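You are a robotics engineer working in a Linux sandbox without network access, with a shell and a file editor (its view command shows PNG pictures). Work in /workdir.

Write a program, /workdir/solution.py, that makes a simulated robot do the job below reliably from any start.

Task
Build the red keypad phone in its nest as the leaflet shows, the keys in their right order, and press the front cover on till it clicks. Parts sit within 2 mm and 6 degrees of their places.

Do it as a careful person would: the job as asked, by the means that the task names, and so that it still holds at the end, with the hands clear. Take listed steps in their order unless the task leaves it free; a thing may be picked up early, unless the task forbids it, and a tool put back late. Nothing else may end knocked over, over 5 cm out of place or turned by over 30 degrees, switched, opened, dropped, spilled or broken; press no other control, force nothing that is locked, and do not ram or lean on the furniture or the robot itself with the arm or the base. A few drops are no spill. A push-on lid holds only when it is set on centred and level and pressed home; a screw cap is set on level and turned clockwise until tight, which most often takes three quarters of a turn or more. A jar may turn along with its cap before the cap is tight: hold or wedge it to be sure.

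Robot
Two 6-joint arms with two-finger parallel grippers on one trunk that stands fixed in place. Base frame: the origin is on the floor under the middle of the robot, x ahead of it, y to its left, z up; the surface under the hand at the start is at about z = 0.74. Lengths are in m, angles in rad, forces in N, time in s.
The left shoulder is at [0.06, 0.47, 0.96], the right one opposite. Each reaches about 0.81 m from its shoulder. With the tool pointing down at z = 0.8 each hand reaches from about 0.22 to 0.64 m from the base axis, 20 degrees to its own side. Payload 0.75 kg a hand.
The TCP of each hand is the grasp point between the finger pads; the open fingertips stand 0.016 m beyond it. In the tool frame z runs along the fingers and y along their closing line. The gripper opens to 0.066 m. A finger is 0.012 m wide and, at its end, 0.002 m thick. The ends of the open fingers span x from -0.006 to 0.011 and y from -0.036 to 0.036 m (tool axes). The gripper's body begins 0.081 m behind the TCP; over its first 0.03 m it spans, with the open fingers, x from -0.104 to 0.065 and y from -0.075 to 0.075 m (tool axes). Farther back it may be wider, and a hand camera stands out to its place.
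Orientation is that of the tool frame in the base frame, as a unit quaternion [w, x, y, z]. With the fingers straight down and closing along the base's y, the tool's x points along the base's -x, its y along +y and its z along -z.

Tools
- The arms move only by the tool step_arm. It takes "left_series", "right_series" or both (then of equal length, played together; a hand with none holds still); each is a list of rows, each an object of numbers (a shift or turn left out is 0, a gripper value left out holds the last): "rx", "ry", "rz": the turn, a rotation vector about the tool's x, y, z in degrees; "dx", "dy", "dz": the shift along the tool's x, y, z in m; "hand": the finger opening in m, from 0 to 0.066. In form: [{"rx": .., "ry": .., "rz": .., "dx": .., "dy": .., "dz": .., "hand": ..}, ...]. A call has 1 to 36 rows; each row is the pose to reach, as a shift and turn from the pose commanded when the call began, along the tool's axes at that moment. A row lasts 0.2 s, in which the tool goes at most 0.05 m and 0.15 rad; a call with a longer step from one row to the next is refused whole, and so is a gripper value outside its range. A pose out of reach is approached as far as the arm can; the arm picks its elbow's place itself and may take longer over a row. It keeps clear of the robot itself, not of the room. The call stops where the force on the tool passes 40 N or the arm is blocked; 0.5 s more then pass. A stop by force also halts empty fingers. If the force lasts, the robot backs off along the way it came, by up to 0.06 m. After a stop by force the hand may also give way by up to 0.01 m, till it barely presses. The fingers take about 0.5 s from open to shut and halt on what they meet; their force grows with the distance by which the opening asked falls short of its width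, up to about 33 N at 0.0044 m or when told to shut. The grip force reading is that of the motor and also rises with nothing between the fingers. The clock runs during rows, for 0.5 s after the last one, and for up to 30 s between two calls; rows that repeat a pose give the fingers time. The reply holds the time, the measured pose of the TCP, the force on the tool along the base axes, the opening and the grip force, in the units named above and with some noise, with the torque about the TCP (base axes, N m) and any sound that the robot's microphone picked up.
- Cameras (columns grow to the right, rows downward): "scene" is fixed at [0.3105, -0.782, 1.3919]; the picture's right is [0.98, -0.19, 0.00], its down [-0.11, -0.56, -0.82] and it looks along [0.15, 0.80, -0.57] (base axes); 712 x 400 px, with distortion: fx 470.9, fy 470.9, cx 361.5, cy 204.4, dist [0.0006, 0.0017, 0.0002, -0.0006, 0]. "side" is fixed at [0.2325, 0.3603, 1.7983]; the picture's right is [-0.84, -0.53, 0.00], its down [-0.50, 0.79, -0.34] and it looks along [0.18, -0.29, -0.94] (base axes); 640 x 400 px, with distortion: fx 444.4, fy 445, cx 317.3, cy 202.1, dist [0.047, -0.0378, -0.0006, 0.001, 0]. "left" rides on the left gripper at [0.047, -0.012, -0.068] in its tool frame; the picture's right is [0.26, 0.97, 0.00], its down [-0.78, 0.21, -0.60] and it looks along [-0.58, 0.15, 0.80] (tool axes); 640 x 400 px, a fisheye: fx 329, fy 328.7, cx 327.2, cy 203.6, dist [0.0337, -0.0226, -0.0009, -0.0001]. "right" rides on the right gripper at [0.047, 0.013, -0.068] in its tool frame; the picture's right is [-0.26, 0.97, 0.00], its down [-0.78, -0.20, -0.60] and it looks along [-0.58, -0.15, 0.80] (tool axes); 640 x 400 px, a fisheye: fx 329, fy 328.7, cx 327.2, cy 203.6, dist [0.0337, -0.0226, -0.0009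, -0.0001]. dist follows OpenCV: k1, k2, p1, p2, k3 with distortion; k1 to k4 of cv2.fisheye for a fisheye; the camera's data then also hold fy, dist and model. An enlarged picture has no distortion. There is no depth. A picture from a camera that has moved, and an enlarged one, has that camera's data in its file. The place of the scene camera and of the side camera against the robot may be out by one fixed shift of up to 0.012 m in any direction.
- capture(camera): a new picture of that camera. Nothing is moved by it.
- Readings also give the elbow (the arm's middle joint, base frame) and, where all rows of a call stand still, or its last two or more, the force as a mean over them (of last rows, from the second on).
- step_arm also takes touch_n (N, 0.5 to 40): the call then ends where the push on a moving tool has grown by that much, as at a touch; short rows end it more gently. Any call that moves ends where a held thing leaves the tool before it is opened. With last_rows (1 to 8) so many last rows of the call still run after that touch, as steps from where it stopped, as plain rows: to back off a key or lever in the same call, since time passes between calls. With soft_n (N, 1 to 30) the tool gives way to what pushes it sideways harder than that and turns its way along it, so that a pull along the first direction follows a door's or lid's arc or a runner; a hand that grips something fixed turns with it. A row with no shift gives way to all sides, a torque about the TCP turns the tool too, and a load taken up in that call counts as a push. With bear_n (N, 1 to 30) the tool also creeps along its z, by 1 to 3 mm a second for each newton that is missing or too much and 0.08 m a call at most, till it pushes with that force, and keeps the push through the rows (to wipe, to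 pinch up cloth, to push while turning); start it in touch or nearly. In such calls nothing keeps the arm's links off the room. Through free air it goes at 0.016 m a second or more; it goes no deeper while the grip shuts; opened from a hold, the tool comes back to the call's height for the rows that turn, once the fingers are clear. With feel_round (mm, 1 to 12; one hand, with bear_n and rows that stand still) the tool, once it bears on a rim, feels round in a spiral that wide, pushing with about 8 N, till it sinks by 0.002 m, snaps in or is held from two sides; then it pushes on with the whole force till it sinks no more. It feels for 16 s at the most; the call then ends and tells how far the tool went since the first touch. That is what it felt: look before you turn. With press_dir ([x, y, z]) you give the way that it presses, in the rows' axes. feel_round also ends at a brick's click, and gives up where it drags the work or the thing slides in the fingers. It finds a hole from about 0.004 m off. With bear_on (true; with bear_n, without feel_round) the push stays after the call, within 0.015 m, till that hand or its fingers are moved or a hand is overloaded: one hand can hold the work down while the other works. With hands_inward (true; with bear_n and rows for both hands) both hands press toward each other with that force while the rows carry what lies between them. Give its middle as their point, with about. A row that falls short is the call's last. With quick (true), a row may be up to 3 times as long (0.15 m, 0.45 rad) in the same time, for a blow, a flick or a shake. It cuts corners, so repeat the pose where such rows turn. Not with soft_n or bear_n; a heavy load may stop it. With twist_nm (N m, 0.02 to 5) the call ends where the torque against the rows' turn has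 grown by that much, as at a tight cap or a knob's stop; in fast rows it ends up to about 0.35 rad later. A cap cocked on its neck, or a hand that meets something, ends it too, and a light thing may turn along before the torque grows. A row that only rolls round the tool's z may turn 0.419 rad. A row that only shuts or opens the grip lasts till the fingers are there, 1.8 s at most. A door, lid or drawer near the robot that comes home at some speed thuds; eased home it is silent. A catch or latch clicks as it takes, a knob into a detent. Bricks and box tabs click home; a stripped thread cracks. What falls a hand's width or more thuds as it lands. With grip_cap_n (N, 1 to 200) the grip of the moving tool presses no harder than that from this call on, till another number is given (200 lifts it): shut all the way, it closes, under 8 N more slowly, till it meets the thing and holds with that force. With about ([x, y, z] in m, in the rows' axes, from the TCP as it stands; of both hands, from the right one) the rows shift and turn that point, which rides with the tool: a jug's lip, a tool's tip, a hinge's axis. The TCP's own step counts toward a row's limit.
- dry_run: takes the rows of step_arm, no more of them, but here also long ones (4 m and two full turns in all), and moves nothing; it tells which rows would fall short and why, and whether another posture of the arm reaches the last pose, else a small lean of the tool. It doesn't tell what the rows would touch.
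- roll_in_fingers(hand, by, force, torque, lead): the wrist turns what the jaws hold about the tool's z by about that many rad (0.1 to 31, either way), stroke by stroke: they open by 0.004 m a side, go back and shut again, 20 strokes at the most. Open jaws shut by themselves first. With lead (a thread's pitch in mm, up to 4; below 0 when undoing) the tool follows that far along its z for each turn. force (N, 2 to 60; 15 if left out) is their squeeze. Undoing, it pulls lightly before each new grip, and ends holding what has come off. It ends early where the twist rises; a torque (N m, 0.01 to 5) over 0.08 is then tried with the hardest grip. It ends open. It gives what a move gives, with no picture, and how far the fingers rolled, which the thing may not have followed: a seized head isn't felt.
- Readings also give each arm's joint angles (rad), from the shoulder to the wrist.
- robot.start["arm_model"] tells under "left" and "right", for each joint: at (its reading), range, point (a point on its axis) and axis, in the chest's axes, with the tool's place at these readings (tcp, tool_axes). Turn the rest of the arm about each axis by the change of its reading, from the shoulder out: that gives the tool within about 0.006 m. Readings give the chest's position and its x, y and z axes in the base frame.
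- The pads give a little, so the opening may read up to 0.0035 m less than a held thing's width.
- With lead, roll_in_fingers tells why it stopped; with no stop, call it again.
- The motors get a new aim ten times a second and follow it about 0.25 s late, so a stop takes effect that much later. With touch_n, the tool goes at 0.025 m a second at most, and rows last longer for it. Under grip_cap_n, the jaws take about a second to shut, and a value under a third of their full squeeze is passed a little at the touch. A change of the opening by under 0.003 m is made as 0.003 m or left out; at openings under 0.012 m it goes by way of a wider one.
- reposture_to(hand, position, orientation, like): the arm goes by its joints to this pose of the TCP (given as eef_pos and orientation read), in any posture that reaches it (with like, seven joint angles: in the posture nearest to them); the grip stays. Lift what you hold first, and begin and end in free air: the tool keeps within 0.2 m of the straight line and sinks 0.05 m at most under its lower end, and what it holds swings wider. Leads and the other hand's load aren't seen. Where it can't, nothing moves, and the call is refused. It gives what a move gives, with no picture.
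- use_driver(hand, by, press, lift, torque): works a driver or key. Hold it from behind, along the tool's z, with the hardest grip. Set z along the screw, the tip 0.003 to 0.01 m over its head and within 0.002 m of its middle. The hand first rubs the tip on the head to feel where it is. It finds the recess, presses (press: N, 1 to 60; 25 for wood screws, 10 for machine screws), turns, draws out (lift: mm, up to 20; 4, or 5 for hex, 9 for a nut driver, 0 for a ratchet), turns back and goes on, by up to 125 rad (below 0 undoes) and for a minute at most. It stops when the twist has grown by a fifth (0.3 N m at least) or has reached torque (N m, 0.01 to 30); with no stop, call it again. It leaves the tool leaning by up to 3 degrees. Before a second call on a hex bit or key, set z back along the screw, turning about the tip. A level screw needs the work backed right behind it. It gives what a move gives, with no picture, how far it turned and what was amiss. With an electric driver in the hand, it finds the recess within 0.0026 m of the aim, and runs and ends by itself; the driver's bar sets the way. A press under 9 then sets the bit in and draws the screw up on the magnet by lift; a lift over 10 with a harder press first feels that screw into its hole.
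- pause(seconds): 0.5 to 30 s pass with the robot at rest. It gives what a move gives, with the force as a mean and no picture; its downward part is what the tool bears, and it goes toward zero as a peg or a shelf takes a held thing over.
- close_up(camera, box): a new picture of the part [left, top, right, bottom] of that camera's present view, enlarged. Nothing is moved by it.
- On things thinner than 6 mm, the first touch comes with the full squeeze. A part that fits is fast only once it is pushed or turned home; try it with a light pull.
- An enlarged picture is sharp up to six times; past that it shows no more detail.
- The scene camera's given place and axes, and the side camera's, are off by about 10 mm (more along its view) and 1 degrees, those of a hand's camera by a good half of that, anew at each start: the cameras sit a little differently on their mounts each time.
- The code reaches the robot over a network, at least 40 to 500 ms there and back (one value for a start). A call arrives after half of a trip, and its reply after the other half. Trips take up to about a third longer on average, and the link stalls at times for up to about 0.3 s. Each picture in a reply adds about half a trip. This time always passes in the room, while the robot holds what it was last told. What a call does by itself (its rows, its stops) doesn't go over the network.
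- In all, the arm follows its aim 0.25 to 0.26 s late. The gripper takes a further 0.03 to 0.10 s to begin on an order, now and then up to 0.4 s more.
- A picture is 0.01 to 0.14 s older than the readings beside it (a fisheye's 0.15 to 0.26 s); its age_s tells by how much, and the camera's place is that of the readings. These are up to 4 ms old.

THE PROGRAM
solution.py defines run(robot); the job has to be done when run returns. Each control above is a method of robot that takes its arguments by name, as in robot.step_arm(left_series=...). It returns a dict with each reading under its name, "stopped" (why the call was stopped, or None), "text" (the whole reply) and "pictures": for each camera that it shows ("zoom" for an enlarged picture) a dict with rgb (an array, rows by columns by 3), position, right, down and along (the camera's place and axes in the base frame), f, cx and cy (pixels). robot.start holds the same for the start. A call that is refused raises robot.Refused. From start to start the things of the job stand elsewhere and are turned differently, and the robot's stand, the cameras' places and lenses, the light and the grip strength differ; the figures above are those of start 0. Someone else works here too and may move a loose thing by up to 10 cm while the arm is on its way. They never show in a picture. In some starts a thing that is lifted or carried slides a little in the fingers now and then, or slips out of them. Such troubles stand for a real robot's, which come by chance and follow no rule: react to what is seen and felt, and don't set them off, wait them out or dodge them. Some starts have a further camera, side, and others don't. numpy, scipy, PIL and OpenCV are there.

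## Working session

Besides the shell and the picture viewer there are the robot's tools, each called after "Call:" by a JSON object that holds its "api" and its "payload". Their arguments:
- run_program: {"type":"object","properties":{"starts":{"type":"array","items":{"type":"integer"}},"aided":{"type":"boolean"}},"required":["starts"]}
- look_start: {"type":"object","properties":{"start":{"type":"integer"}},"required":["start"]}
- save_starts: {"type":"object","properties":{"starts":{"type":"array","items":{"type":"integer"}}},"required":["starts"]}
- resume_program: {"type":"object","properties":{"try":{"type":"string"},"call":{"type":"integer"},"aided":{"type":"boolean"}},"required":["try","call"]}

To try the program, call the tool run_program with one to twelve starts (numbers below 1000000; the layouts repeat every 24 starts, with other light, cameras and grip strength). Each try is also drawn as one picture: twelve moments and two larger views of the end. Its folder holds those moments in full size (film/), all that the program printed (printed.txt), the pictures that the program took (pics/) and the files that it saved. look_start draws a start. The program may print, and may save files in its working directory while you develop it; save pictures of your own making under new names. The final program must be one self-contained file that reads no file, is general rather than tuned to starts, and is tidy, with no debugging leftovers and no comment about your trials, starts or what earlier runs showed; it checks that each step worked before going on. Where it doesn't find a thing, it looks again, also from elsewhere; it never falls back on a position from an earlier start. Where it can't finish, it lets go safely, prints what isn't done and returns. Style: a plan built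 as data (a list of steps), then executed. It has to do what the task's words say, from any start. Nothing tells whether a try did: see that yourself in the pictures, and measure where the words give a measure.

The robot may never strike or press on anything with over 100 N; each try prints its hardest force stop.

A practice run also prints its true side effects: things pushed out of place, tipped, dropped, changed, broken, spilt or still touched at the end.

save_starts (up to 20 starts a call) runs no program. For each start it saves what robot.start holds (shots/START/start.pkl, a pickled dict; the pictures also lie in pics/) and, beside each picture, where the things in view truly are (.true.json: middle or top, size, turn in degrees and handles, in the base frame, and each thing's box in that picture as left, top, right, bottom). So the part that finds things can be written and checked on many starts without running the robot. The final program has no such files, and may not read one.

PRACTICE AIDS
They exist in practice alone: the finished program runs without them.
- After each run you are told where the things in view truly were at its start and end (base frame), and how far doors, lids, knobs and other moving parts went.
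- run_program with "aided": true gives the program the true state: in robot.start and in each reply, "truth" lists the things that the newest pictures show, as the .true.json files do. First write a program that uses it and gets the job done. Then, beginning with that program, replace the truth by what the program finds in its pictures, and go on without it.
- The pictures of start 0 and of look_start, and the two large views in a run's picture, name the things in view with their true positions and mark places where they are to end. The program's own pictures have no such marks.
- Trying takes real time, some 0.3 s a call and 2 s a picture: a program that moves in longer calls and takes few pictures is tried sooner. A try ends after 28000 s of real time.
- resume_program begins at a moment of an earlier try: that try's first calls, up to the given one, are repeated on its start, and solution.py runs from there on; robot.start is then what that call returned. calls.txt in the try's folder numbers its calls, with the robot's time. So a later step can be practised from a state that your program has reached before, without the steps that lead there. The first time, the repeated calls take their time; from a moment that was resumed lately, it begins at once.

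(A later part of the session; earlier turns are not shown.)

```bash
cd /workdir; mkdir -p dev; cat > solution.py <<'E'
import numpy as np
from PIL import Image
def run(robot):
    for n,(c,b) in enumerate([("scene",[420,55,600,240]),("scene",[460,60,540,140]),("scene",[510,100,590,180]),("scene",[425,110,505,190]),("scene",[470,160,550,240]),
       ("right",[360,240,600,400]),("left",[110,250,340,400]),("scene",[285,195,415,285]),("scene",[330,130,430,200]),("scene",[330,230,490,310]),("side",[55,15,260,225]),
       ("right",[410,120,490,240]),("left",[115,10,240,90]),("left",[255,150,430,285]),("right",[280,110,410,285])]):
        r=robot.close_up(camera=c,box=b)
        p=r["pictures"]["zoom"]
        print(c,b,{k:(v if k!='rgb' else v.shape) for k,v in p.items()}, r['time'] if 'time' in r else None)
    print(r['text'])
    print(robot.start.get('truth'))
    print([x for x in dir(robot) if not x.startswith('__')])
E
python3 - <<'E'
import json,glob
for s in range(40):
    d={}
    cams=[]
    for f in glob.glob(f'shots/{s}/pics/*.true.json'):
        cams.append(f.split('_')[1].split('.')[0])
        for t in json.load(open(f))['things']: d[t['name']]=t
    print('--',s,sorted(cams))
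    if s<26:
      for n,t in d.items(): print('   %-22s'%n,t['centre'],t['yaw'],t['tilt'],t['foot_top_z'], {k:v for k,v in t.items() if k not in('name','centre','yaw','tilt','foot_top_z','size','box')} or '')
E
```

```text
-- 0 ['left', 'right', 'scene', 'side']
   red back shell         [0.371, 0.086, 0.746] 10.0 0 [0.74, 0.752] 
   white battery          [0.564, 0.243, 0.743] -117.0 0 [0.74, 0.745] 
   ringer speaker         [0.49, 0.282, 0.753] -90.0 0 [0.751, 0.756] 
   keypad board           [0.591, 0.426, 0.748] -82.0 15 [0.74, 0.756] 
   small display          [0.632, -0.037, 0.753] -75.0 0 [0.751, 0.755] 
   earpiece               [0.49, 0.382, 0.753] -90.0 0 [0.751, 0.755] 
   key frame              [0.439, -0.035, 0.741] -70.0 0 [0.74, 0.743] 
   call key row           [0.611, -0.109, 0.752] -104.0 24 [0.74, 0.763] 
   key row one to three   [0.407, -0.105, 0.743] -115.0 0 [0.74, 0.747] 
   key row four to six    [0.652, -0.168, 0.743] -87.0 0 [0.74, 0.747] 
   key row seven to nine  [0.467, -0.126, 0.754] -92.0 0 [0.751, 0.758] 
   star key row           [0.493, -0.11, 0.752] -86.0 25 [0.74, 0.764] 
   red front cover        [0.631, -0.313, 0.744] -146.0 0 [0.74, 0.748] 
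-- 1 ['left', 'right', 'scene', 'side']
   red back shell         [0.552, 0.138, 0.746] -89.0 0 [0.74, 0.752] 
   white battery          [0.663, 0.219, 0.743] -66.0 0 [0.74, 0.745] 
   ringer speaker         [0.49, 0.232, 0.753] -90.0 0 [0.751, 0.756] 
   vibration motor        [0.49, 0.282, 0.753] -90.0 0 [0.751, 0.756] 
   keypad board           [0.601, 0.345, 0.752] -84.0 0 [0.751, 0.754] 
   small display          [0.662, -0.083, 0.749] -66.0 23 [0.74, 0.757] 
   earpiece               [0.49, 0.333, 0.753] -90.0 0 [0.751, 0.755] 
   key frame              [0.522, -0.08, 0.752] -102.0 0 [0.751, 0.754] 
   call key row           [0.59, -0.11, 0.743] -110.0 0 [0.74, 0.747] 
   key row one to three   [0.397, -0.059, 0.743] -123.0 0 [0.74, 0.747] 
   key row four to six    [0.61, -0.217, 0.743] -67.0 0 [0.74, 0.747] 
   key row seven to nine  [0.443, -0.147, 0.743] -126.0 0 [0.74, 0.747] 
   star key row           [0.565, -0.197, 0.751] -79.0 24 [0.74, 0.763] 
   red front cover        [0.651, -0.357, 0.744] -111.0 0 [0.74, 0.748] 
-- 2 ['left', 'right', 'scene', 'side']
   red back shell         [0.353, 0.219, 0.746] -13.0 0 [0.74, 0.752] 
   white battery          [0.547, 0.154, 0.743] -126.0 0 [0.74, 0.745] 
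   ringer speaker         [0.49, 0.232, 0.753] -90.0 0 [0.751, 0.756] 
   vibration motor        [0.49, 0.282, 0.753] -90.0 0 [0.751, 0.756] 
   keypad board           [0.697, 0.319, 0.747] -83.0 5 [0.74, 0.755] 
   small display          [0.627, -0.07, 0.751] -91.0 25 [0.74, 0.761] 
   earpiece               [0.491, 0.337, 0.753] -88.0 0 [0.751, 0.755] 
   key frame              [0.537, -0.108, 0.75] -92.0 20 [0.74, 0.76] 
   call key row           [0.701, -0.149, 0.743] -89.0 0 [0.74, 0.747] 
   key row one to three   [0.393, -0.069, 0.743] -121.0 0 [0.74, 0.747] 
   key row four to six    [0.557, -0.252, 0.743] -108.0 0 [0.74, 0.747] 
   key row seven to nine  [0.672, -0.1, 0.743] -81.0 0 [0.74, 0.747] 
   star key row           [0.416, -0.169, 0.743] -80.0 0 [0.74, 0.747] 
   red front cover        [0.632, -0.3, 0.744] 166.0 0 [0.74, 0.748] 
-- 3 ['left', 'right', 'scene', 'side']
   red back shell         [0.388, 0.155, 0.746] 104.0 0 [0.74, 0.752] 
   white battery          [0.651, 0.26, 0.743] -79.0 0 [0.74, 0.745] 
   ringer speaker         [0.49, 0.232, 0.753] -90.0 0 [0.751, 0.756] 
   vibration motor        [0.49, 0.282, 0.753] -90.0 0 [0.751, 0.756] 
   keypad board           [0.661, 0.346, 0.75] -113.0 8 [0.74, 0.76] 
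   small display          [0.616, -0.112, 0.749] -99.0 19 [0.74, 0.757] 
   earpiece               [0.49, 0.333, 0.753] -90.0 0 [0.751, 0.755] 
   key frame              [0.487, -0.098, 0.75] -70.0 16 [0.74, 0.76] 
   call key row           [0.581, -0.234, 0.743] -82.0 0 [0.74, 0.747] 
   key row one to three   [0.379, -0.082, 0.743] -121.0 0 [0.74, 0.747] 
   key row four to six    [0.614, -0.212, 0.743] -85.0 0 [0.74, 0.747] 
   key row seven to nine  [0.573, -0.159, 0.752] -85.0 25 [0.74, 0.763] 
   star key row           [0.44, -0.168, 0.743] -84.0 0 [0.74, 0.747] 
   red front cover        [0.713, -0.339, 0.744] -139.0 0 [0.74, 0.748] 
-- 4 ['left', 'right', 'scene', 'side']
   red back shell         [0.597, 0.196, 0.746] 12.0 0 [0.74, 0.752] 
   white battery          [0.577, 0.325, 0.748] -101.0 19 [0.74, 0.756] 
   ringer speaker         [0.49, 0.282, 0.753] -90.0 0 [0.751, 0.756] 
   keypad board           [0.664, 0.41, 0.749] -72.0 8 [0.74, 0.759] 
   small display          [0.609, -0.034, 0.748] -90.0 21 [0.74, 0.755] 
   key frame              [0.472, -0.02, 0.747] -83.0 10 [0.74, 0.754] 
   call key row           [0.576, -0.186, 0.743] -63.0 0 [0.74, 0.747] 
   key row one to three   [0.403, -0.035, 0.743] -104.0 0 [0.74, 0.747] 
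   key row four to six    [0.682, -0.133, 0.743] -102.0 0 [0.74, 0.747] 
   key row seven to nine  [0.604, -0.11, 0.752] -100.0 26 [0.74, 0.764] 
   star key row           [0.441, -0.15, 0.743] -117.0 0 [0.74, 0.747] 
   red front cover        [0.461, -0.256, 0.744] 50.0 0 [0.74, 0.748] 
   jaw screw              [0.42, -0.781, 0.755] -90.0 0 [0.744, 0.766] 
   stubby screwdriver     [0.33, -0.757, 0.756] -86.0 0 [0.74, 0.773] {'handles': [[0.328, -0.732, 0.756]]}
   blue holder jaw        [0.525, -0.768, 0.748] 180.0 0 [0.74, 0.756] 
-- 5 ['left', 'right', 'scene', 'side']
   red back shell         [0.287, 0.192, 0.746] -33.0 0 [0.74, 0.752] 
   white battery          [0.631, 0.298, 0.743] -107.0 0 [0.74, 0.745] 
   ringer speaker         [0.49, 0.332, 0.753] -90.0 0 [0.751, 0.756] 
   keypad board           [0.614, 0.475, 0.749] -123.0 7 [0.74, 0.757] 
   small display          [0.61, 0.023, 0.748] -71.0 22 [0.74, 0.756] 
   key frame              [0.409, 0.033, 0.741] -121.0 0 [0.74, 0.743] 
   call key row           [0.593, -0.076, 0.754] -90.0 0 [0.751, 0.758] 
   key row one to three   [0.482, -0.072, 0.754] -89.0 0 [0.751, 0.758] 
   key row four to six    [0.67, -0.09, 0.744] -115.0 90 [0.74, 0.749] 
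   key row seven to nine  [0.562, -0.063, 0.753] -91.0 30 [0.74, 0.766] 
   star key row           [0.436, -0.085, 0.743] -104.0 0 [0.74, 0.747] 
   red front cover        [0.599, -0.201, 0.744] -38.0 0 [0.74, 0.748] 
   jaw screw              [0.42, -0.731, 0.755] -90.0 0 [0.744, 0.766] 
   stubby screwdriver     [0.33, -0.708, 0.756] -86.0 0 [0.74, 0.773] {'handles': [[0.328, -0.682, 0.756]]}
   blue holder jaw        [0.525, -0.718, 0.748] 180.0 0 [0.74, 0.756] 
-- 6 ['left', 'right', 'scene', 'side']
   red back shell         [0.409, 0.143, 0.746] -20.0 0 [0.74, 0.752] 
   white battery          [0.55, 0.185, 0.743] -120.0 0 [0.74, 0.745] 
   ringer speaker         [0.49, 0.232, 0.753] -90.0 0 [0.751, 0.756] 
   vibration motor        [0.49, 0.282, 0.753] -90.0 0 [0.751, 0.756] 
   keypad board           [0.594, 0.387, 0.747] -120.0 6 [0.74, 0.754] 
   small display          [0.638, -0.1, 0.753] -91.0 0 [0.751, 0.755] 
   earpiece               [0.49, 0.333, 0.753] -90.0 0 [0.751, 0.755] 
   key frame              [0.567, -0.069, 0.751] -91.0 22 [0.74, 0.761] 
   call key row           [0.614, -0.162, 0.753] -90.0 29 [0.74, 0.766] 
   key row one to three   [0.464, -0.067, 0.743] -120.0 0 [0.74, 0.747] 
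   key row four to six    [0.709, -0.18, 0.743] -125.0 0 [0.74, 0.747] 
   key row seven to nine  [0.464, -0.132, 0.743] -125.0 0 [0.74, 0.747] 
   star key row           [0.409, -0.118, 0.743] -91.0 0 [0.74, 0.747] 
   red front cover        [0.629, -0.352, 0.744] 1.0 0 [0.74, 0.748] 
-- 7 ['left', 'right', 'scene', 'side']
   red back shell         [0.358, 0.077, 0.746] -57.0 0 [0.74, 0.752] 
   white battery          [0.566, 0.136, 0.743] -94.0 0 [0.74, 0.745] 
   ringer speaker         [0.491, 0.228, 0.753] -90.0 0 [0.751, 0.756] 
   vibration motor        [0.49, 0.282, 0.753] -90.0 0 [0.751, 0.756] 
   keypad board           [0.589, 0.305, 0.749] -96.0 17 [0.74, 0.758] 
   small display          [0.629, -0.1, 0.753] -101.0 0 [0.751, 0.755] 
   earpiece               [0.49, 0.332, 0.753] -90.0 0 [0.751, 0.755] 
   key frame              [0.484, -0.086, 0.748] -96.0 12 [0.74, 0.757] 
   call key row           [0.606, -0.21, 0.745] -90.0 4 [0.74, 0.75] 
   key row one to three   [0.421, -0.113, 0.743] -77.0 0 [0.74, 0.747] 
   key row four to six    [0.684, -0.125, 0.743] -111.0 0 [0.74, 0.747] 
   key row seven to nine  [0.474, -0.212, 0.743] -95.0 0 [0.74, 0.747] 
   star key row           [0.515, -0.182, 0.754] -87.0 0 [0.751, 0.758] 
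   red front cover        [0.732, -0.258, 0.744] 59.0 0 [0.74, 0.748] 
-- 8 ['left', 'right', 'scene', 'side']
   red back shell         [0.376, 0.142, 0.746] -131.0 0 [0.74, 0.752] 
   white battery          [0.661, 0.171, 0.743] -126.0 0 [0.74, 0.745] 
   ringer speaker         [0.49, 0.232, 0.753] -90.0 0 [0.751, 0.756] 
   vibration motor        [0.49, 0.282, 0.753] -90.0 0 [0.751, 0.756] 
   keypad board           [0.668, 0.329, 0.749] -79.0 7 [0.74, 0.758] 
   small display          [0.631, -0.112, 0.749] -56.0 17 [0.74, 0.759] 
   earpiece               [0.488, 0.341, 0.75] -90.0 54 [0.743, 0.756] 
   key frame              [0.52, -0.085, 0.752] -100.0 0 [0.751, 0.754] 
   call key row           [0.566, -0.236, 0.743] -99.0 0 [0.74, 0.747] 
   key row one to three   [0.455, -0.067, 0.743] -101.0 0 [0.74, 0.747] 
   key row four to six    [0.608, -0.241, 0.743] -94.0 0 [0.74, 0.747] 
   key row seven to nine  [0.661, -0.182, 0.754] -84.0 0 [0.751, 0.758] 
   star key row           [0.421, -0.091, 0.743] -74.0 0 [0.74, 0.747] 
   red front cover        [0.718, -0.288, 0.744] 82.0 0 [0.74, 0.748] 
   jaw screw              [0.42, -0.795, 0.755] -90.0 0 [0.744, 0.766] 
   stubby screwdriver     [0.33, -0.808, 0.756] -86.0 0 [0.74, 0.773] {'handles': [[0.328, -0.782, 0.756]]}
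-- 9 ['left', 'right', 'scene', 'side']
   red back shell         [0.328, 0.03, 0.746] 7.0 0 [0.74, 0.752] 
   white battery          [0.502, 0.157, 0.743] -89.0 0 [0.74, 0.745] 
   ringer speaker         [0.49, 0.232, 0.753] -90.0 0 [0.751, 0.756] 
   vibration motor        [0.49, 0.282, 0.753] -90.0 0 [0.751, 0.756] 
   keypad board           [0.572, 0.385, 0.747] -60.0 13 [0.74, 0.754] 
   small display          [0.658, -0.075, 0.749] -111.0 25 [0.74, 0.758] 
   earpiece               [0.49, 0.332, 0.753] -90.0 0 [0.751, 0.755] 
   key frame              [0.42, -0.07, 0.741] -66.0 0 [0.74, 0.743] 
   call key row           [0.599, -0.143, 0.743] -83.0 0 [0.74, 0.747] 
   key row one to three   [0.38, -0.174, 0.743] -104.0 0 [0.74, 0.747] 
   key row four to six    [0.68, -0.195, 0.743] -97.0 180 [0.74, 0.747] 
   key row seven to nine  [0.634, -0.198, 0.751] -97.0 23 [0.74, 0.762] 
   star key row           [0.554, -0.157, 0.751] -88.0 23 [0.74, 0.762] 
   red front cover        [0.699, -0.296, 0.744] -61.0 0 [0.74, 0.748] 
-- 10 ['left', 'right', 'scene', 'side']
   red back shell         [0.403, 0.154, 0.746] -47.0 0 [0.74, 0.752] 
   white battery          [0.624, 0.134, 0.743] -87.0 0 [0.74, 0.745] 
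   ringer speaker         [0.49, 0.232, 0.753] -90.0 0 [0.751, 0.756] 
   vibration motor        [0.49, 0.282, 0.753] -90.0 0 [0.751, 0.756] 
   keypad board           [0.625, 0.304, 0.749] -99.0 13 [0.74, 0.758] 
   small display          [0.607, -0.081, 0.748] -75.0 17 [0.74, 0.756] 
   earpiece               [0.489, 0.351, 0.744] 90.0 163 [0.74, 0.748] 
   key frame              [0.417, -0.07, 0.741] -113.0 0 [0.74, 0.743] 
   call key row           [0.602, -0.161, 0.752] -90.0 27 [0.74, 0.765] 
   key row one to three   [0.383, -0.166, 0.743] -87.0 0 [0.74, 0.747] 
   key row four to six    [0.668, -0.123, 0.743] -88.0 0 [0.74, 0.747] 
   key row seven to nine  [0.481, -0.154, 0.75] -93.0 20 [0.74, 0.761] 
   star key row           [0.445, -0.184, 0.743] -70.0 0 [0.74, 0.747] 
   red front cover        [0.658, -0.274, 0.744] -72.0 0 [0.74, 0.748] 
-- 11 ['left', 'right', 'scene', 'side']
   red back shell         [0.575, 0.204, 0.746] -87.0 0 [0.74, 0.752] 
   white battery          [0.623, 0.28, 0.749] -91.0 14 [0.74, 0.757] 
   ringer speaker         [0.49, 0.282, 0.753] -90.0 0 [0.751, 0.756] 
   vibration motor        [0.49, 0.332, 0.753] -90.0 0 [0.751, 0.756] 
   keypad board           [0.583, 0.359, 0.75] -79.0 14 [0.74, 0.76] 
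   small display          [0.619, -0.039, 0.751] -81.0 28 [0.74, 0.762] 
   earpiece               [0.49, 0.383, 0.753] -90.0 0 [0.751, 0.755] 
   key frame              [0.491, -0.031, 0.75] -106.0 16 [0.74, 0.76] 
   call key row           [0.6, -0.181, 0.743] -88.0 0 [0.74, 0.747] 
   key row one to three   [0.384, -0.094, 0.743] -113.0 0 [0.74, 0.747] 
   key row four to six    [0.554, -0.197, 0.743] -107.0 0 [0.74, 0.747] 
   key row seven to nine  [0.606, -0.106, 0.751] -89.0 22 [0.74, 0.761] 
   star key row           [0.426, -0.066, 0.743] -85.0 0 [0.74, 0.747] 
   red front cover        [0.52, -0.321, 0.744] -115.0 0 [0.74, 0.748] 
-- 12 ['left', 'right', 'scene', 'side']
   red back shell         [0.336, 0.014, 0.746] 118.0 0 [0.74, 0.752] 
   white battery          [0.629, 0.184, 0.743] -95.0 0 [0.74, 0.745] 
   ringer speaker         [0.49, 0.232, 0.753] -90.0 0 [0.751, 0.756] 
   vibration motor        [0.49, 0.282, 0.753] -90.0 0 [0.751, 0.756] 
   keypad board           [0.622, 0.383, 0.741] -88.0 0 [0.74, 0.743] 
   small display          [0.607, -0.097, 0.747] -83.0 20 [0.74, 0.755] 
   earpiece               [0.49, 0.333, 0.753] -90.0 0 [0.751, 0.755] 
   key frame              [0.528, -0.088, 0.752] -75.0 0 [0.751, 0.754] 
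   call key row           [0.612, -0.227, 0.743] -90.0 0 [0.74, 0.747] 
   key row one to three   [0.404, -0.148, 0.743] -108.0 0 [0.74, 0.747] 
   key row four to six    [0.681, -0.205, 0.743] -95.0 0 [0.74, 0.747] 
   key row seven to nine  [0.466, -0.07, 0.743] -100.0 0 [0.74, 0.747] 
   star key row           [0.425, -0.088, 0.743] -94.0 0 [0.74, 0.747] 
   red front cover        [0.544, -0.314, 0.744] 169.0 0 [0.74, 0.748] 
-- 13 ['left', 'right', 'scene', 'side']
   red back shell         [0.359, 0.06, 0.746] -26.0 0 [0.74, 0.752] 
   white battery          [0.579, 0.283, 0.754] -91.0 0 [0.751, 0.757] 
   ringer speaker         [0.49, 0.282, 0.753] -90.0 0 [0.751, 0.756] 
   vibration motor        [0.49, 0.332, 0.753] -90.0 0 [0.751, 0.756] 
   keypad board           [0.592, 0.407, 0.752] -86.0 21 [0.74, 0.764] 
   small display          [0.622, -0.016, 0.75] -99.0 20 [0.74, 0.76] 
   earpiece               [0.49, 0.383, 0.753] -90.0 0 [0.751, 0.755] 
   key frame              [0.492, -0.052, 0.75] -91.0 16 [0.74, 0.76] 
   call key row           [0.608, -0.127, 0.754] -95.0 0 [0.751, 0.758] 
   key row one to three   [0.487, -0.125, 0.754] -96.0 0 [0.751, 0.758] 
   key row four to six    [0.68, -0.147, 0.743] -85.0 0 [0.74, 0.747] 
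   key row seven to nine  [0.571, -0.105, 0.75] -92.0 21 [0.74, 0.761] 
   star key row           [0.432, -0.127, 0.743] -119.0 0 [0.74, 0.747] 
   red front cover        [0.642, -0.233, 0.744] -80.0 0 [0.74, 0.748] 
-- 14 ['left', 'right', 'scene', 'side']
   red back shell         [0.414, 0.113, 0.746] 115.0 0 [0.74, 0.752] 
   white battery          [0.645, 0.2, 0.743] -79.0 0 [0.74, 0.745] 
   ringer speaker         [0.49, 0.232, 0.753] -90.0 0 [0.751, 0.756] 
   vibration motor        [0.49, 0.282, 0.753] -90.0 0 [0.751, 0.756] 
   keypad board           [0.594, 0.316, 0.752] -65.0 13 [0.74, 0.764] 
   small display          [0.611, -0.089, 0.748] -93.0 22 [0.74, 0.756] 
   earpiece               [0.49, 0.332, 0.753] -90.0 0 [0.751, 0.755] 
   key frame              [0.496, -0.089, 0.752] -94.0 15 [0.74, 0.763] 
   call key row           [0.618, -0.2, 0.75] -88.0 21 [0.74, 0.761] 
   key row one to three   [0.442, -0.178, 0.743] -73.0 0 [0.74, 0.747] 
   key row four to six    [0.688, -0.181, 0.743] -83.0 0 [0.74, 0.747] 
   key row seven to nine  [0.491, -0.155, 0.75] -91.0 21 [0.74, 0.761] 
   star key row           [0.417, -0.094, 0.743] -60.0 0 [0.74, 0.747] 
   red front cover        [0.616, -0.32, 0.744] 60.0 0 [0.74, 0.748] 
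-- 15 ['left', 'right', 'scene', 'side']
   red back shell         [0.481, 0.159, 0.746] -99.0 0 [0.74, 0.752] 
   white battery          [0.638, 0.273, 0.743] -94.0 0 [0.74, 0.745] 
   ringer speaker         [0.49, 0.232, 0.753] -90.0 0 [0.751, 0.756] 
   vibration motor        [0.49, 0.282, 0.753] -90.0 0 [0.751, 0.756] 
   keypad board           [0.589, 0.368, 0.749] -82.0 14 [0.74, 0.759] 
   small display          [0.636, -0.103, 0.752] -79.0 26 [0.74, 0.764] 
   earpiece               [0.49, 0.333, 0.753] -90.0 0 [0.751, 0.755] 
   key frame              [0.487, -0.096, 0.75] -76.0 16 [0.74, 0.76] 
   call key row           [0.598, -0.219, 0.743] -89.0 0 [0.74, 0.747] 
   key row one to three   [0.41, -0.089, 0.743] -58.0 0 [0.74, 0.747] 
   key row four to six    [0.627, -0.194, 0.752] -94.0 27 [0.74, 0.764] 
   key row seven to nine  [0.554, -0.159, 0.752] -86.0 24 [0.74, 0.763] 
   star key row           [0.498, -0.216, 0.743] -89.0 0 [0.74, 0.747] 
   red front cover        [0.719, -0.295, 0.744] 70.0 0 [0.74, 0.748] 
-- 16 ['left', 'right', 'scene', 'side']
   red back shell         [0.367, 0.108, 0.746] -167.0 0 [0.74, 0.752] 
   white battery          [0.543, 0.185, 0.743] -105.0 0 [0.74, 0.745] 
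   ringer speaker         [0.49, 0.232, 0.753] -90.0 0 [0.751, 0.756] 
   keypad board           [0.68, 0.324, 0.748] -58.0 15 [0.74, 0.756] 
   small display          [0.64, -0.066, 0.75] -74.0 19 [0.74, 0.76] 
   earpiece               [0.49, 0.333, 0.753] -90.0 0 [0.751, 0.755] 
   key frame              [0.423, -0.054, 0.741] -121.0 0 [0.74, 0.743] 
   call key row           [0.602, -0.226, 0.743] -87.0 0 [0.74, 0.747] 
   key row one to three   [0.476, -0.139, 0.743] -103.0 0 [0.74, 0.747] 
   key row four to six    [0.65, -0.217, 0.743] -82.0 0 [0.74, 0.747] 
   key row seven to nine  [0.436, -0.186, 0.743] -80.0 0 [0.74, 0.747] 
   star key row           [0.588, -0.085, 0.743] -88.0 0 [0.74, 0.747] 
   red front cover        [0.445, -0.364, 0.744] -44.0 0 [0.74, 0.748] 
   stubby screwdriver     [0.33, -0.807, 0.756] -86.0 0 [0.74, 0.773] {'handles': [[0.328, -0.782, 0.756]]}
   jaw screw              [0.42, -0.831, 0.755] -90.0 0 [0.744, 0.766] 
   blue holder jaw        [0.525, -0.818, 0.748] 180.0 0 [0.74, 0.756] 
-- 17 ['left', 'right', 'scene', 'side']
   red back shell         [0.339, 0.23, 0.746] 161.0 0 [0.74, 0.752] 
   white battery          [0.623, 0.218, 0.743] -130.0 0 [0.74, 0.745] 
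   ringer speaker         [0.49, 0.282, 0.753] -90.0 0 [0.751, 0.756] 
   vibration motor        [0.49, 0.332, 0.753] -90.0 0 [0.751, 0.756] 
   keypad board           [0.58, 0.439, 0.743] -120.0 2 [0.74, 0.747] 
   small display          [0.641, -0.04, 0.753] -96.0 0 [0.751, 0.755] 
   earpiece               [0.49, 0.382, 0.753] -90.0 0 [0.751, 0.755] 
   key frame              [0.452, -0.057, 0.741] -74.0 0 [0.74, 0.743] 
   call key row           [0.53, -0.184, 0.743] -62.0 0 [0.74, 0.747] 
   key row one to three   [0.383, -0.118, 0.743] -52.0 0 [0.74, 0.747] 
   key row four to six    [0.615, -0.192, 0.743] -103.0 0 [0.74, 0.747] 
   key row seven to nine  [0.578, -0.089, 0.743] -87.0 0 [0.74, 0.747] 
   star key row           [0.625, -0.129, 0.754] -100.0 0 [0.751, 0.758] 
   red front cover        [0.622, -0.316, 0.744] -72.0 0 [0.74, 0.748] 
-- 18 ['left', 'right', 'scene', 'side']
   red back shell         [0.342, 0.252, 0.746] -139.0 0 [0.74, 0.752] 
   white battery          [0.471, 0.132, 0.743] -120.0 0 [0.74, 0.745] 
   ringer speaker         [0.49, 0.232, 0.753] -90.0 0 [0.751, 0.756] 
   keypad board           [0.59, 0.312, 0.751] -110.0 13 [0.74, 0.762] 
   small display          [0.636, -0.095, 0.753] -107.0 0 [0.751, 0.755] 
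   key frame              [0.513, -0.08, 0.752] -71.0 0 [0.751, 0.754] 
   call key row           [0.603, -0.158, 0.751] -84.0 23 [0.74, 0.762] 
   key row one to three   [0.375, -0.112, 0.743] -124.0 0 [0.74, 0.747] 
   key row four to six    [0.642, -0.162, 0.753] -87.0 29 [0.74, 0.766] 
   key row seven to nine  [0.558, -0.219, 0.743] -93.0 0 [0.74, 0.747] 
   star key row           [0.428, -0.159, 0.743] -98.0 0 [0.74, 0.747] 
   red front cover        [0.682, -0.327, 0.744] 124.0 0 [0.74, 0.748] 
-- 19 ['left', 'right', 'scene', 'side']
   red back shell         [0.384, -0.094, 0.746] -125.0 0 [0.74, 0.752] 
   white battery          [0.62, 0.161, 0.743] -81.0 0 [0.74, 0.745] 
   ringer speaker         [0.49, 0.232, 0.753] -90.0 0 [0.751, 0.756] 
   vibration motor        [0.49, 0.282, 0.753] -90.0 0 [0.751, 0.756] 
   keypad board           [0.661, 0.36, 0.75] -89.0 8 [0.74, 0.76] 
   small display          [0.614, -0.082, 0.75] -106.0 27 [0.74, 0.759] 
   earpiece               [0.49, 0.332, 0.753] -90.0 0 [0.751, 0.755] 
   key frame              [0.522, -0.085, 0.752] -108.0 0 [0.751, 0.754] 
   call key row           [0.59, -0.159, 0.752] -91.0 25 [0.74, 0.763] 
   key row one to three   [0.496, -0.192, 0.754] -90.0 32 [0.74, 0.767] 
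   key row four to six    [0.626, -0.195, 0.752] -90.0 27 [0.74, 0.764] 
   key row seven to nine  [0.44, -0.209, 0.743] -73.0 0 [0.74, 0.747] 
   star key row           [0.546, -0.161, 0.752] -88.0 27 [0.74, 0.765] 
   red front cover        [0.578, -0.329, 0.744] 13.0 0 [0.74, 0.748] 
-- 20 ['left', 'right', 'scene', 'side']
   red back shell         [0.396, 0.204, 0.746] -156.0 0 [0.74, 0.752] 
   white battery          [0.563, 0.183, 0.743] -93.0 0 [0.74, 0.745] 
   ringer speaker         [0.49, 0.232, 0.753] -90.0 0 [0.751, 0.756] 
   vibration motor        [0.49, 0.282, 0.753] -90.0 0 [0.751, 0.756] 
   keypad board           [0.68, 0.354, 0.748] -113.0 6 [0.74, 0.757] 
   small display          [0.632, -0.09, 0.753] -85.0 0 [0.751, 0.755] 
   earpiece               [0.49, 0.332, 0.753] -90.0 0 [0.751, 0.755] 
   key frame              [0.472, -0.082, 0.747] -96.0 10 [0.74, 0.754] 
   call key row           [0.594, -0.158, 0.751] -95.0 24 [0.74, 0.763] 
   key row one to three   [0.378, -0.058, 0.743] -107.0 0 [0.74, 0.747] 
   key row four to six    [0.64, -0.16, 0.752] -105.0 25 [0.74, 0.764] 
   key row seven to nine  [0.564, -0.197, 0.751] -91.0 24 [0.74, 0.763] 
   star key row           [0.398, -0.186, 0.743] -89.0 0 [0.74, 0.747] 
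   red front cover        [0.626, -0.3, 0.744] 2.0 0 [0.74, 0.748] 
-- 21 ['left', 'right', 'scene', 'side']
   red back shell         [0.344, 0.062, 0.746] 108.0 0 [0.74, 0.752] 
   white battery          [0.464, 0.146, 0.743] -104.0 0 [0.74, 0.745] 
   ringer speaker         [0.49, 0.232, 0.753] -90.0 0 [0.751, 0.756] 
   vibration motor        [0.49, 0.282, 0.753] -90.0 0 [0.751, 0.756] 
   keypad board           [0.542, 0.388, 0.741] -96.0 0 [0.74, 0.743] 
   small display          [0.632, -0.08, 0.753] -117.0 0 [0.751, 0.755] 
   earpiece               [0.49, 0.332, 0.753] -90.0 0 [0.751, 0.755] 
   key frame              [0.526, -0.11, 0.749] -92.0 19 [0.74, 0.759] 
   call key row           [0.534, -0.235, 0.743] -65.0 0 [0.74, 0.747] 
   key row one to three   [0.427, -0.133, 0.743] -112.0 0 [0.74, 0.747] 
   key row four to six    [0.626, -0.234, 0.743] -105.0 0 [0.74, 0.747] 
   key row seven to nine  [0.64, -0.173, 0.754] -89.0 0 [0.751, 0.758] 
   star key row           [0.568, -0.175, 0.754] -99.0 0 [0.751, 0.758] 
   red front cover        [0.733, -0.259, 0.744] 17.0 0 [0.74, 0.748] 
-- 22 ['left', 'right', 'scene', 'side']
   red back shell         [0.392, 0.164, 0.746] 156.0 0 [0.74, 0.752] 
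   white battery          [0.653, 0.245, 0.743] -91.0 0 [0.74, 0.745] 
   ringer speaker         [0.49, 0.232, 0.753] -90.0 0 [0.751, 0.756] 
   vibration motor        [0.49, 0.282, 0.753] -90.0 0 [0.751, 0.756] 
   keypad board           [0.579, 0.312, 0.75] -87.0 19 [0.74, 0.759] 
   small display          [0.607, -0.085, 0.748] -85.0 20 [0.74, 0.755] 
   earpiece               [0.49, 0.332, 0.753] -90.0 0 [0.751, 0.755] 
   key frame              [0.4, -0.031, 0.741] -69.0 0 [0.74, 0.743] 
   call key row           [0.614, -0.214, 0.743] -92.0 0 [0.74, 0.747] 
   key row one to three   [0.38, -0.133, 0.743] -82.0 0 [0.74, 0.747] 
   key row four to six    [0.657, -0.155, 0.751] -76.0 21 [0.74, 0.761] 
   key row seven to nine  [0.567, -0.158, 0.751] -82.0 23 [0.74, 0.763] 
   star key row           [0.44, -0.163, 0.743] -106.0 0 [0.74, 0.747] 
   red front cover        [0.549, -0.359, 0.744] 3.0 0 [0.74, 0.748] 
-- 23 ['left', 'right', 'scene', 'side']
   red back shell         [0.387, 0.126, 0.746] -43.0 0 [0.74, 0.752] 
   white battery          [0.586, 0.141, 0.743] -72.0 0 [0.74, 0.745] 
   ringer speaker         [0.49, 0.232, 0.753] -90.0 0 [0.751, 0.756] 
   vibration motor        [0.49, 0.282, 0.753] -90.0 0 [0.751, 0.756] 
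   keypad board           [0.564, 0.394, 0.741] -95.0 0 [0.74, 0.743] 
   small display          [0.629, -0.088, 0.753] -75.0 0 [0.751, 0.755] 
   earpiece               [0.495, 0.339, 0.751] -61.0 61 [0.743, 0.758] 
   key frame              [0.517, -0.094, 0.752] -76.0 0 [0.751, 0.754] 
   call key row           [0.612, -0.162, 0.753] -83.0 28 [0.74, 0.766] 
   key row one to three   [0.421, -0.165, 0.743] -106.0 0 [0.74, 0.747] 
   key row four to six    [0.691, -0.201, 0.743] -121.0 0 [0.74, 0.747] 
   key row seven to nine  [0.652, -0.194, 0.752] -86.0 27 [0.74, 0.765] 
   star key row           [0.473, -0.177, 0.754] -78.0 0 [0.751, 0.758] 
   red front cover        [0.52, -0.244, 0.744] -92.0 0 [0.74, 0.748] 
-- 24 ['left', 'right', 'scene', 'side']
   red back shell         [0.371, 0.086, 0.746] 10.0 0 [0.74, 0.752] 
   white battery          [0.564, 0.243, 0.743] -117.0 0 [0.74, 0.745] 
   ringer speaker         [0.49, 0.282, 0.753] -90.0 0 [0.751, 0.756] 
   vibration motor        [0.49, 0.332, 0.753] -90.0 0 [0.751, 0.756] 
   keypad board           [0.591, 0.426, 0.748] -82.0 15 [0.74, 0.756] 
   small display          [0.632, -0.037, 0.753] -75.0 0 [0.751, 0.755] 
   earpiece               [0.49, 0.383, 0.753] -90.0 0 [0.751, 0.755] 
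   key frame              [0.439, -0.035, 0.741] -70.0 0 [0.74, 0.743] 
   call key row           [0.611, -0.109, 0.752] -104.0 24 [0.74, 0.763] 
   key row one to three   [0.407, -0.105, 0.743] -115.0 0 [0.74, 0.747] 
   key row four to six    [0.652, -0.168, 0.743] -87.0 0 [0.74, 0.747] 
   key row seven to nine  [0.467, -0.126, 0.754] -92.0 0 [0.751, 0.758] 
   star key row           [0.493, -0.11, 0.752] -86.0 25 [0.74, 0.764] 
   red front cover        [0.631, -0.313, 0.744] -146.0 0 [0.74, 0.748] 
   leaflet                [0.792, 0.123, 0.873] -85.0 0 [0.74, 1.005] 
-- 25 ['left', 'right', 'scene', 'side']
   red back shell         [0.552, 0.138, 0.746] -89.0 0 [0.74, 0.752] 
   white battery          [0.663, 0.219, 0.743] -66.0 0 [0.74, 0.745] 
   ringer speaker         [0.49, 0.232, 0.753] -90.0 0 [0.751, 0.756] 
   vibration motor        [0.49, 0.282, 0.753] -90.0 0 [0.751, 0.756] 
   keypad board           [0.601, 0.345, 0.752] -84.0 0 [0.751, 0.754] 
   small display          [0.662, -0.083, 0.749] -66.0 23 [0.74, 0.757] 
   earpiece               [0.49, 0.333, 0.753] -90.0 0 [0.751, 0.755] 
   key frame              [0.522, -0.08, 0.752] -102.0 0 [0.751, 0.754] 
   call key row           [0.59, -0.11, 0.743] -110.0 0 [0.74, 0.747] 
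   key row one to three   [0.397, -0.059, 0.743] -123.0 0 [0.74, 0.747] 
   key row four to six    [0.61, -0.217, 0.743] -67.0 0 [0.74, 0.747] 
   key row seven to nine  [0.443, -0.147, 0.743] -126.0 0 [0.74, 0.747] 
   star key row           [0.565, -0.197, 0.751] -79.0 24 [0.74, 0.763] 
   red front cover        [0.651, -0.357, 0.744] -111.0 0 [0.74, 0.748] 
-- 26 ['left', 'right', 'scene', 'side']
-- 27 ['left', 'right', 'scene', 'side']
-- 28 ['left', 'right', 'scene', 'side']
-- 29 ['left', 'right', 'scene', 'side']
-- 30 ['left', 'right', 'scene', 'side']
-- 31 ['left', 'right', 'scene', 'side']
-- 32 ['left', 'right', 'scene', 'side']
-- 33 ['left', 'right', 'scene', 'side']
-- 34 ['left', 'right', 'scene', 'side']
-- 35 ['left', 'right', 'scene', 'side']
-- 36 ['left', 'right', 'scene', 'side']
-- 37 ['left', 'right', 'scene', 'side']
-- 38 ['left', 'right', 'scene', 'side']
-- 39 ['left', 'right', 'scene', 'side']
```

Call:
{"api": "run_program", "payload": {"starts": [0], "aided": true}}

```text
start 0: the program ran to its end; ended at 4 s after 15 calls; force stops 0; side effects: none; picture: runs/004_start0/film.png
truly, at the start (base frame, m): red back shell middle [0.371, 0.086, 0.746], turned 10.0 degrees; white battery middle [0.564, 0.243, 0.743], turned -117.0 degrees; ringer speaker middle [0.49, 0.282, 0.753], turned -90.0 degrees; keypad board middle [0.591, 0.426, 0.748], turned -82.0 degrees; small display middle [0.632, -0.037, 0.753], turned -75.0 degrees; earpiece middle [0.49, 0.382, 0.753], turned -90.0 degrees; key frame middle [0.439, -0.035, 0.741], turned -70.0 degrees; call key row middle [0.611, -0.109, 0.752], turned -104.0 degrees; key row one to three middle [0.407, -0.105, 0.743], turned -115.0 degrees; key row four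 to six middle [0.652, -0.168, 0.743], turned -87.0 degrees; key row seven to nine middle [0.467, -0.126, 0.754], turned -92.0 degrees; star key row middle [0.493, -0.11, 0.752], turned -86.0 degrees; red front cover middle [0.631, -0.313, 0.744], turned -146.0 degrees
truly, at the end (base frame, m): red back shell middle [0.371, 0.086, 0.746], turned 10.0 degrees; white battery middle [0.564, 0.243, 0.743], turned -117.0 degrees; ringer speaker middle [0.49, 0.282, 0.753], turned -90.0 degrees; keypad board middle [0.591, 0.426, 0.748], turned -82.0 degrees; small display middle [0.632, -0.037, 0.753], turned -75.0 degrees; earpiece middle [0.49, 0.382, 0.753], turned -90.0 degrees; key frame middle [0.439, -0.035, 0.741], turned -70.0 degrees; call key row middle [0.611, -0.109, 0.752], turned -104.0 degrees; key row one to three middle [0.407, -0.105, 0.743], turned -115.0 degrees; key row four to six middle [0.652, -0.168, 0.743], turned -87.0 degrees; key row seven to nine middle [0.467, -0.126, 0.754], turned -92.0 degrees; star key row middle [0.493, -0.11, 0.752], turned -86.0 degrees; red front cover middle [0.631, -0.313, 0.744], turned -146.0 degrees
'right': array([-0.2529,  0.9675,  0.0085]), 'down': array([0.7817, 0.1991, 0.591 ]), 'along': array([ 0.5701,  0.1561, -0.8066]), 'f': 1152.5, 'cx': 261.4, 'cy': 267.3, 'age_s': 0.223, 'rgb': (640, 640, 3)} None
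right [280, 110, 410, 285] {'position': array([ 0.2371, -0.0437,  1.1442]), 'right': array([ 0.2575,  0.9662, -0.0132]), 'down': array([ 0.7784, -0.1994,  0.5952]), 'along': array([ 0.5725, -0.1636, -0.8034]), 'f': 1152.5, 'cx': 253.4, 'cy': 343.2, 'age_s': 0.203, 'rgb': (640, 640, 3)} None
3.50 times; it has an f, cx and cy of its own
[{'name': 'red back shell', 'centre': [0.371, 0.086, 0.746], 'size': [0.056, 0.128, 0.012], 'yaw': 10.0, 'tilt': 0, 'foot_top_z': [0.74, 0.752]}, {'name': 'white battery', 'centre': [0.564, 0.243, 0.743], 'size': [0.034, 0.05, 0.006], 'yaw': -117.0, 'tilt': 0, 'foot_top_z': [0.74, 0.745]}, {'name': 'ringer speaker', 'centre': [0.49, 0.282, 0.753], 'size': [0.02, 0.014, 0.005], 'yaw': -90.0, 'tilt': 0, 'foot_top_z': [0.751, 0.756]}, {'name': 'keypad board', 'centre': [0.591, 0.426, 0.748], 'size': [0.05, 0.118, 0.003], 'yaw': -82.0, 'tilt': 15, 'foot_top_z': [0.74, 0.756]}, {'name': 'small display', 'centre': [0.632, -0.037, 0.753], 'size': [0.042, 0.034, 0.004], 'yaw': -75.0, 'tilt': 0, 'foot_top_z': [0.751, 0.755]}, {'name': 'earpiece', 'centre': [0.49, 0.382, 0.753], 'size': [0.014, 0.006, 0.004], 'yaw': -90.0, 'tilt': 0, 'foot_top_z': [0.751, 0.755]}, {'name': 'key frame', 'centre': [0.439, -0.035, 0.741], 'size': [0.049, 0.064, 0.003], 'yaw': -70.0, 'tilt': 0, 'foot_top_z': [0.74, 0.743]}, {'name': 'call key row', 'centre': [0.611, -0.109, 0.752], 'size': [0.041, 0.009, 0.007], 'yaw': -104.0, 'tilt': 24, 'foot_top_z': [0.74, 0.763]}, {'name': 'key row one to three', 'centre': [0.407, -0.105, 0.743], 'size': [0.041, 0.009, 0.007], 'yaw': -115.0, 'tilt': 0, 'foot_top_z': [0.74, 0.747]}, {'name': 'key row four to six', 'centre': [0.652, -0.168, 0.743], 'size': [0.041, 0.009, 0.007], 'yaw': -87.0, 'tilt': 0, 'foot_top_z': [0.74, 0.747]}, {'name':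 'key row seven to nine', 'centre': [0.467, -0.126, 0.754], 'size': [0.041, 0.009, 0.007], 'yaw': -92.0, 'tilt': 0, 'foot_top_z': [0.751, 0.758]}, {'name': 'star key row', 'centre': [0.493, -0.11, 0.752], 'size': [0.041, 0.009, 0.007], 'yaw': -86.0, 'tilt': 25, 'foot_top_z': [0.74, 0.764]}, {'name': 'red front cover', 'centre': [0.631, -0.313, 0.744], 'size': [0.056, 0.124, 0.008], 'yaw': -146.0, 'tilt': 0, 'foot_top_z': [0.74, 0.748]}]
['Refused', '_answer', '_n', 'start']
```

```bash
cd /workdir; ls -R runs/004_start0; cat runs/004_start0/printed.txt | cut -c1-420; cat runs/004_start0/calls.txt
```

```text
runs/004_start0:
calls.txt
film
film.png
pics
printed.txt
solution.py

runs/004_start0/film:
00_0s.png
01_0s.png
02_0s.png
03_0s.png
04_0s.png
05_0s.png
06_4s.png
07_4s.png
08_4s.png
09_4s.png
10_4s.png
11_4s.png

runs/004_start0/pics:
000_left.json
000_left.png
000_right.json
000_right.png
000_scene.json
000_scene.png
000_side.json
000_side.png
001_zoom.json
001_zoom.png
002_zoom.json
002_zoom.png
003_zoom.json
003_zoom.png
004_zoom.json
004_zoom.png
005_zoom.json
005_zoom.png
006_zoom.json
006_zoom.png
007_zoom.json
007_zoom.png
008_zoom.json
008_zoom.png
009_zoom.json
009_zoom.png
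010_zoom.json
010_zoom.png
011_zoom.json
011_zoom.png
012_zoom.json
012_zoom.png
013_zoom.json
013_zoom.png
014_zoom.json
014_zoom.png
015_zoom.json
015_zoom.png
scene [420, 55, 600, 240] {'position': array([ 0.3105, -0.782 ,  1.3919]), 'right': array([ 0.9821, -0.1883,  0.    ]), 'down': array([-0.1082, -0.5645, -0.8183]), 'along': array([ 0.1541,  0.8037, -0.5748]), 'f': 1011.7, 'cx': 36.7, 'cy': 321.2, 'age_s': 0.024, 'rgb': (398, 712, 3)} None
scene [460, 60, 540, 140] {'position': array([ 0.3105, -0.782 ,  1.3919]), 'right': array([ 0.9821, -0.1883,  0.    ]), 'down': array([-0.1082, -0.5645, -0.8183]), 'along': array([ 0.1541,  0.8037, -0.5748]), 'f': 2340.4, 'cx': -333.0, 'cy': 718.0, 'age_s': 0.028, 'rgb': (398, 712, 3)} None
scene [510, 100, 590, 180] {'position': array([ 0.3105, -0.782 ,  1.3919]), 'right': array([ 0.9821, -0.1883,  0.    ]), 'down': array([-0.1082, -0.5645, -0.8183]), 'along': array([ 0.1541,  0.8037, -0.5748]), 'f': 2340.4, 'cx': -581.6, 'cy': 518.9, 'age_s': 0.033, 'rgb': (398, 712, 3)} None
scene [425, 110, 505, 190] {'position': array([ 0.3105, -0.782 ,  1.3919]), 'right': array([ 0.9821, -0.1883,  0.    ]), 'down': array([-0.1082, -0.5645, -0.8183]), 'along': array([ 0.1541,  0.8037, -0.5748]), 'f': 2340.4, 'cx': -158.8, 'cy': 469.1, 'age_s': 0.037, 'rgb': (398, 712, 3)} None
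scene [470, 160, 550, 240] {'position': array([ 0.3105, -0.782 ,  1.3919]), 'right': array([ 0.9821, -0.1883,  0.    ]), 'down': array([-0.1082, -0.5645, -0.8183]), 'along': array([ 0.1541,  0.8037, -0.5748]), 'f': 2340.4, 'cx': -382.7, 'cy': 220.7, 'age_s': 0.019, 'rgb': (398, 712, 3)} None
right [360, 240, 600, 400] {'position': array([ 0.237 , -0.0437,  1.1445]), 'right': array([ 0.2575,  0.9662, -0.0126]), 'down': array([ 0.7783, -0.1996,  0.5953]), 'along': array([ 0.5726, -0.1631, -0.8034]), 'f': 534.5, 'cx': -53.9, 'cy': 40.2, 'age_s': 0.202, 'rgb': (640, 640, 3)} None
left [110, 250, 340, 400] {'position': array([0.297 , 0.2256, 1.0882]), 'right': array([-0.2528,  0.9675,  0.0085]), 'down': array([0.7818, 0.1991, 0.591 ]), 'along': array([ 0.5701,  0.156 , -0.8066]), 'f': 680.9, 'cx': 610.0, 'cy': -4.7, 'age_s': 0.228, 'rgb': (640, 640, 3)} None
scene [285, 195, 415, 285] {'position': array([ 0.3105, -0.782 ,  1.3919]), 'right': array([ 0.9821, -0.1883,  0.    ]), 'down': array([-0.1082, -0.5645, -0.8183]), 'along': array([ 0.1541,  0.8037, -0.5748]), 'f': 2080.1, 'cx': 406.5, 'cy': 41.6, 'age_s': 0.019, 'rgb': (398, 712, 3)} None
scene [330, 130, 430, 200] {'position': array([ 0.3105, -0.782 ,  1.3919]), 'right': array([ 0.9821, -0.1883,  0.    ]), 'down': array([-0.1082, -0.5645, -0.8183]), 'along': array([ 0.1541,  0.8037, -0.5748]), 'f': 2675.1, 'cx': 250.9, 'cy': 422.5, 'age_s': 0.023, 'rgb': (398, 712, 3)} None
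scene [330, 230, 490, 310] {'position': array([ 0.3105, -0.782 ,  1.3919]), 'right': array([ 0.9821, -0.1883,  0.    ]), 'down': array([-0.1082, -0.5645, -0.8183]), 'along': array([ 0.1541,  0.8037, -0.5748]), 'f': 2093.9, 'cx': 140.1, 'cy': -92.9, 'age_s': 0.028, 'rgb': (398, 712, 3)} None
side [55, 15, 260, 225] {'position': array([0.2325, 0.3603, 1.7983]), 'right': array([-0.845 , -0.5347,  0.    ]), 'down': array([-0.5022,  0.7937, -0.3432]), 'along': array([ 0.1835, -0.29  , -0.9393]), 'f': 847.0, 'cx': 617.0, 'cy': 353.2, 'age_s': 0.022, 'rgb': (397, 640, 3)} None
right [410, 120, 490, 240] {'position': array([ 0.2371, -0.0437,  1.1443]), 'right': array([ 0.2575,  0.9662, -0.013 ]), 'down': array([ 0.7784, -0.1994,  0.5953]), 'along': array([ 0.5725, -0.1634, -0.8034]), 'f': 1593.5, 'cx': -321.2, 'cy': 448.3, 'age_s': 0.193, 'rgb': (640, 640, 3)} None
left [115, 10, 240, 90] {'position': array([0.297 , 0.2257, 1.0881]), 'right': array([-0.2529,  0.9675,  0.0085]), 'down': array([0.7817, 0.1991, 0.591 ]), 'along': array([ 0.5701,  0.1561, -0.8066]), 'f': 1101.1, 'cx': 949.8, 'cy': 955.4, 'age_s': 0.242, 'rgb': (640, 640, 3)} None
left [255, 150, 430, 285] {'position': array([0.297 , 0.2257, 1.0881]), 'right': array([-0.2529,  0.9675,  0.0085]), 'down': array([0.7817, 0.1991, 0.591 ]), 'along': array([ 0.5701,  0.1561, -0.8066]), 'f': 1152.5, 'cx': 261.4, 'cy': 267.3, 'age_s': 0.223, 'rgb': (640, 640, 3)} None
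right [280, 110, 410, 285] {'position': array([ 0.2371, -0.0437,  1.1442]), 'right': array([ 0.2575,  0.9662, -0.0132]), 'down': array([ 0.7784, -0.1994,  0.5952]), 'along': array([ 0.5725, -0.1636, -0.8034]), 'f': 1152.5, 'cx': 253.4, 'cy': 343.2, 'age_s': 0.203, 'rgb': (640, 640, 3)} None
3.50 times; it has an f, cx and cy of its own
[{'name': 'red back shell', 'centre': [0.371, 0.086, 0.746], 'size': [0.056, 0.128, 0.012], 'yaw': 10.0, 'tilt': 0, 'foot_top_z': [0.74, 0.752]}, {'name': 'white battery', 'centre': [0.564, 0.243, 0.743], 'size': [0.034, 0.05, 0.006], 'yaw': -117.0, 'tilt': 0, 'foot_top_z': [0.74, 0.745]}, {'name': 'ringer speaker', 'centre': [0.49, 0.282, 0.753], 'size': [0.02, 0.014, 0.005], 'yaw': -90.0, 'tilt': 0, 'foot_top_z': [
['Refused', '_answer', '_n', 'start']
1 0.1 s close_up
2 0.4 s close_up
3 0.7 s close_up
4 0.9 s close_up
5 1.2 s close_up
6 1.5 s close_up
7 1.8 s close_up
8 2.0 s close_up
9 2.3 s close_up
10 2.6 s close_up
11 2.9 s close_up
12 3.1 s close_up
13 3.4 s close_up
14 3.7 s close_up
15 4.0 s close_up
```

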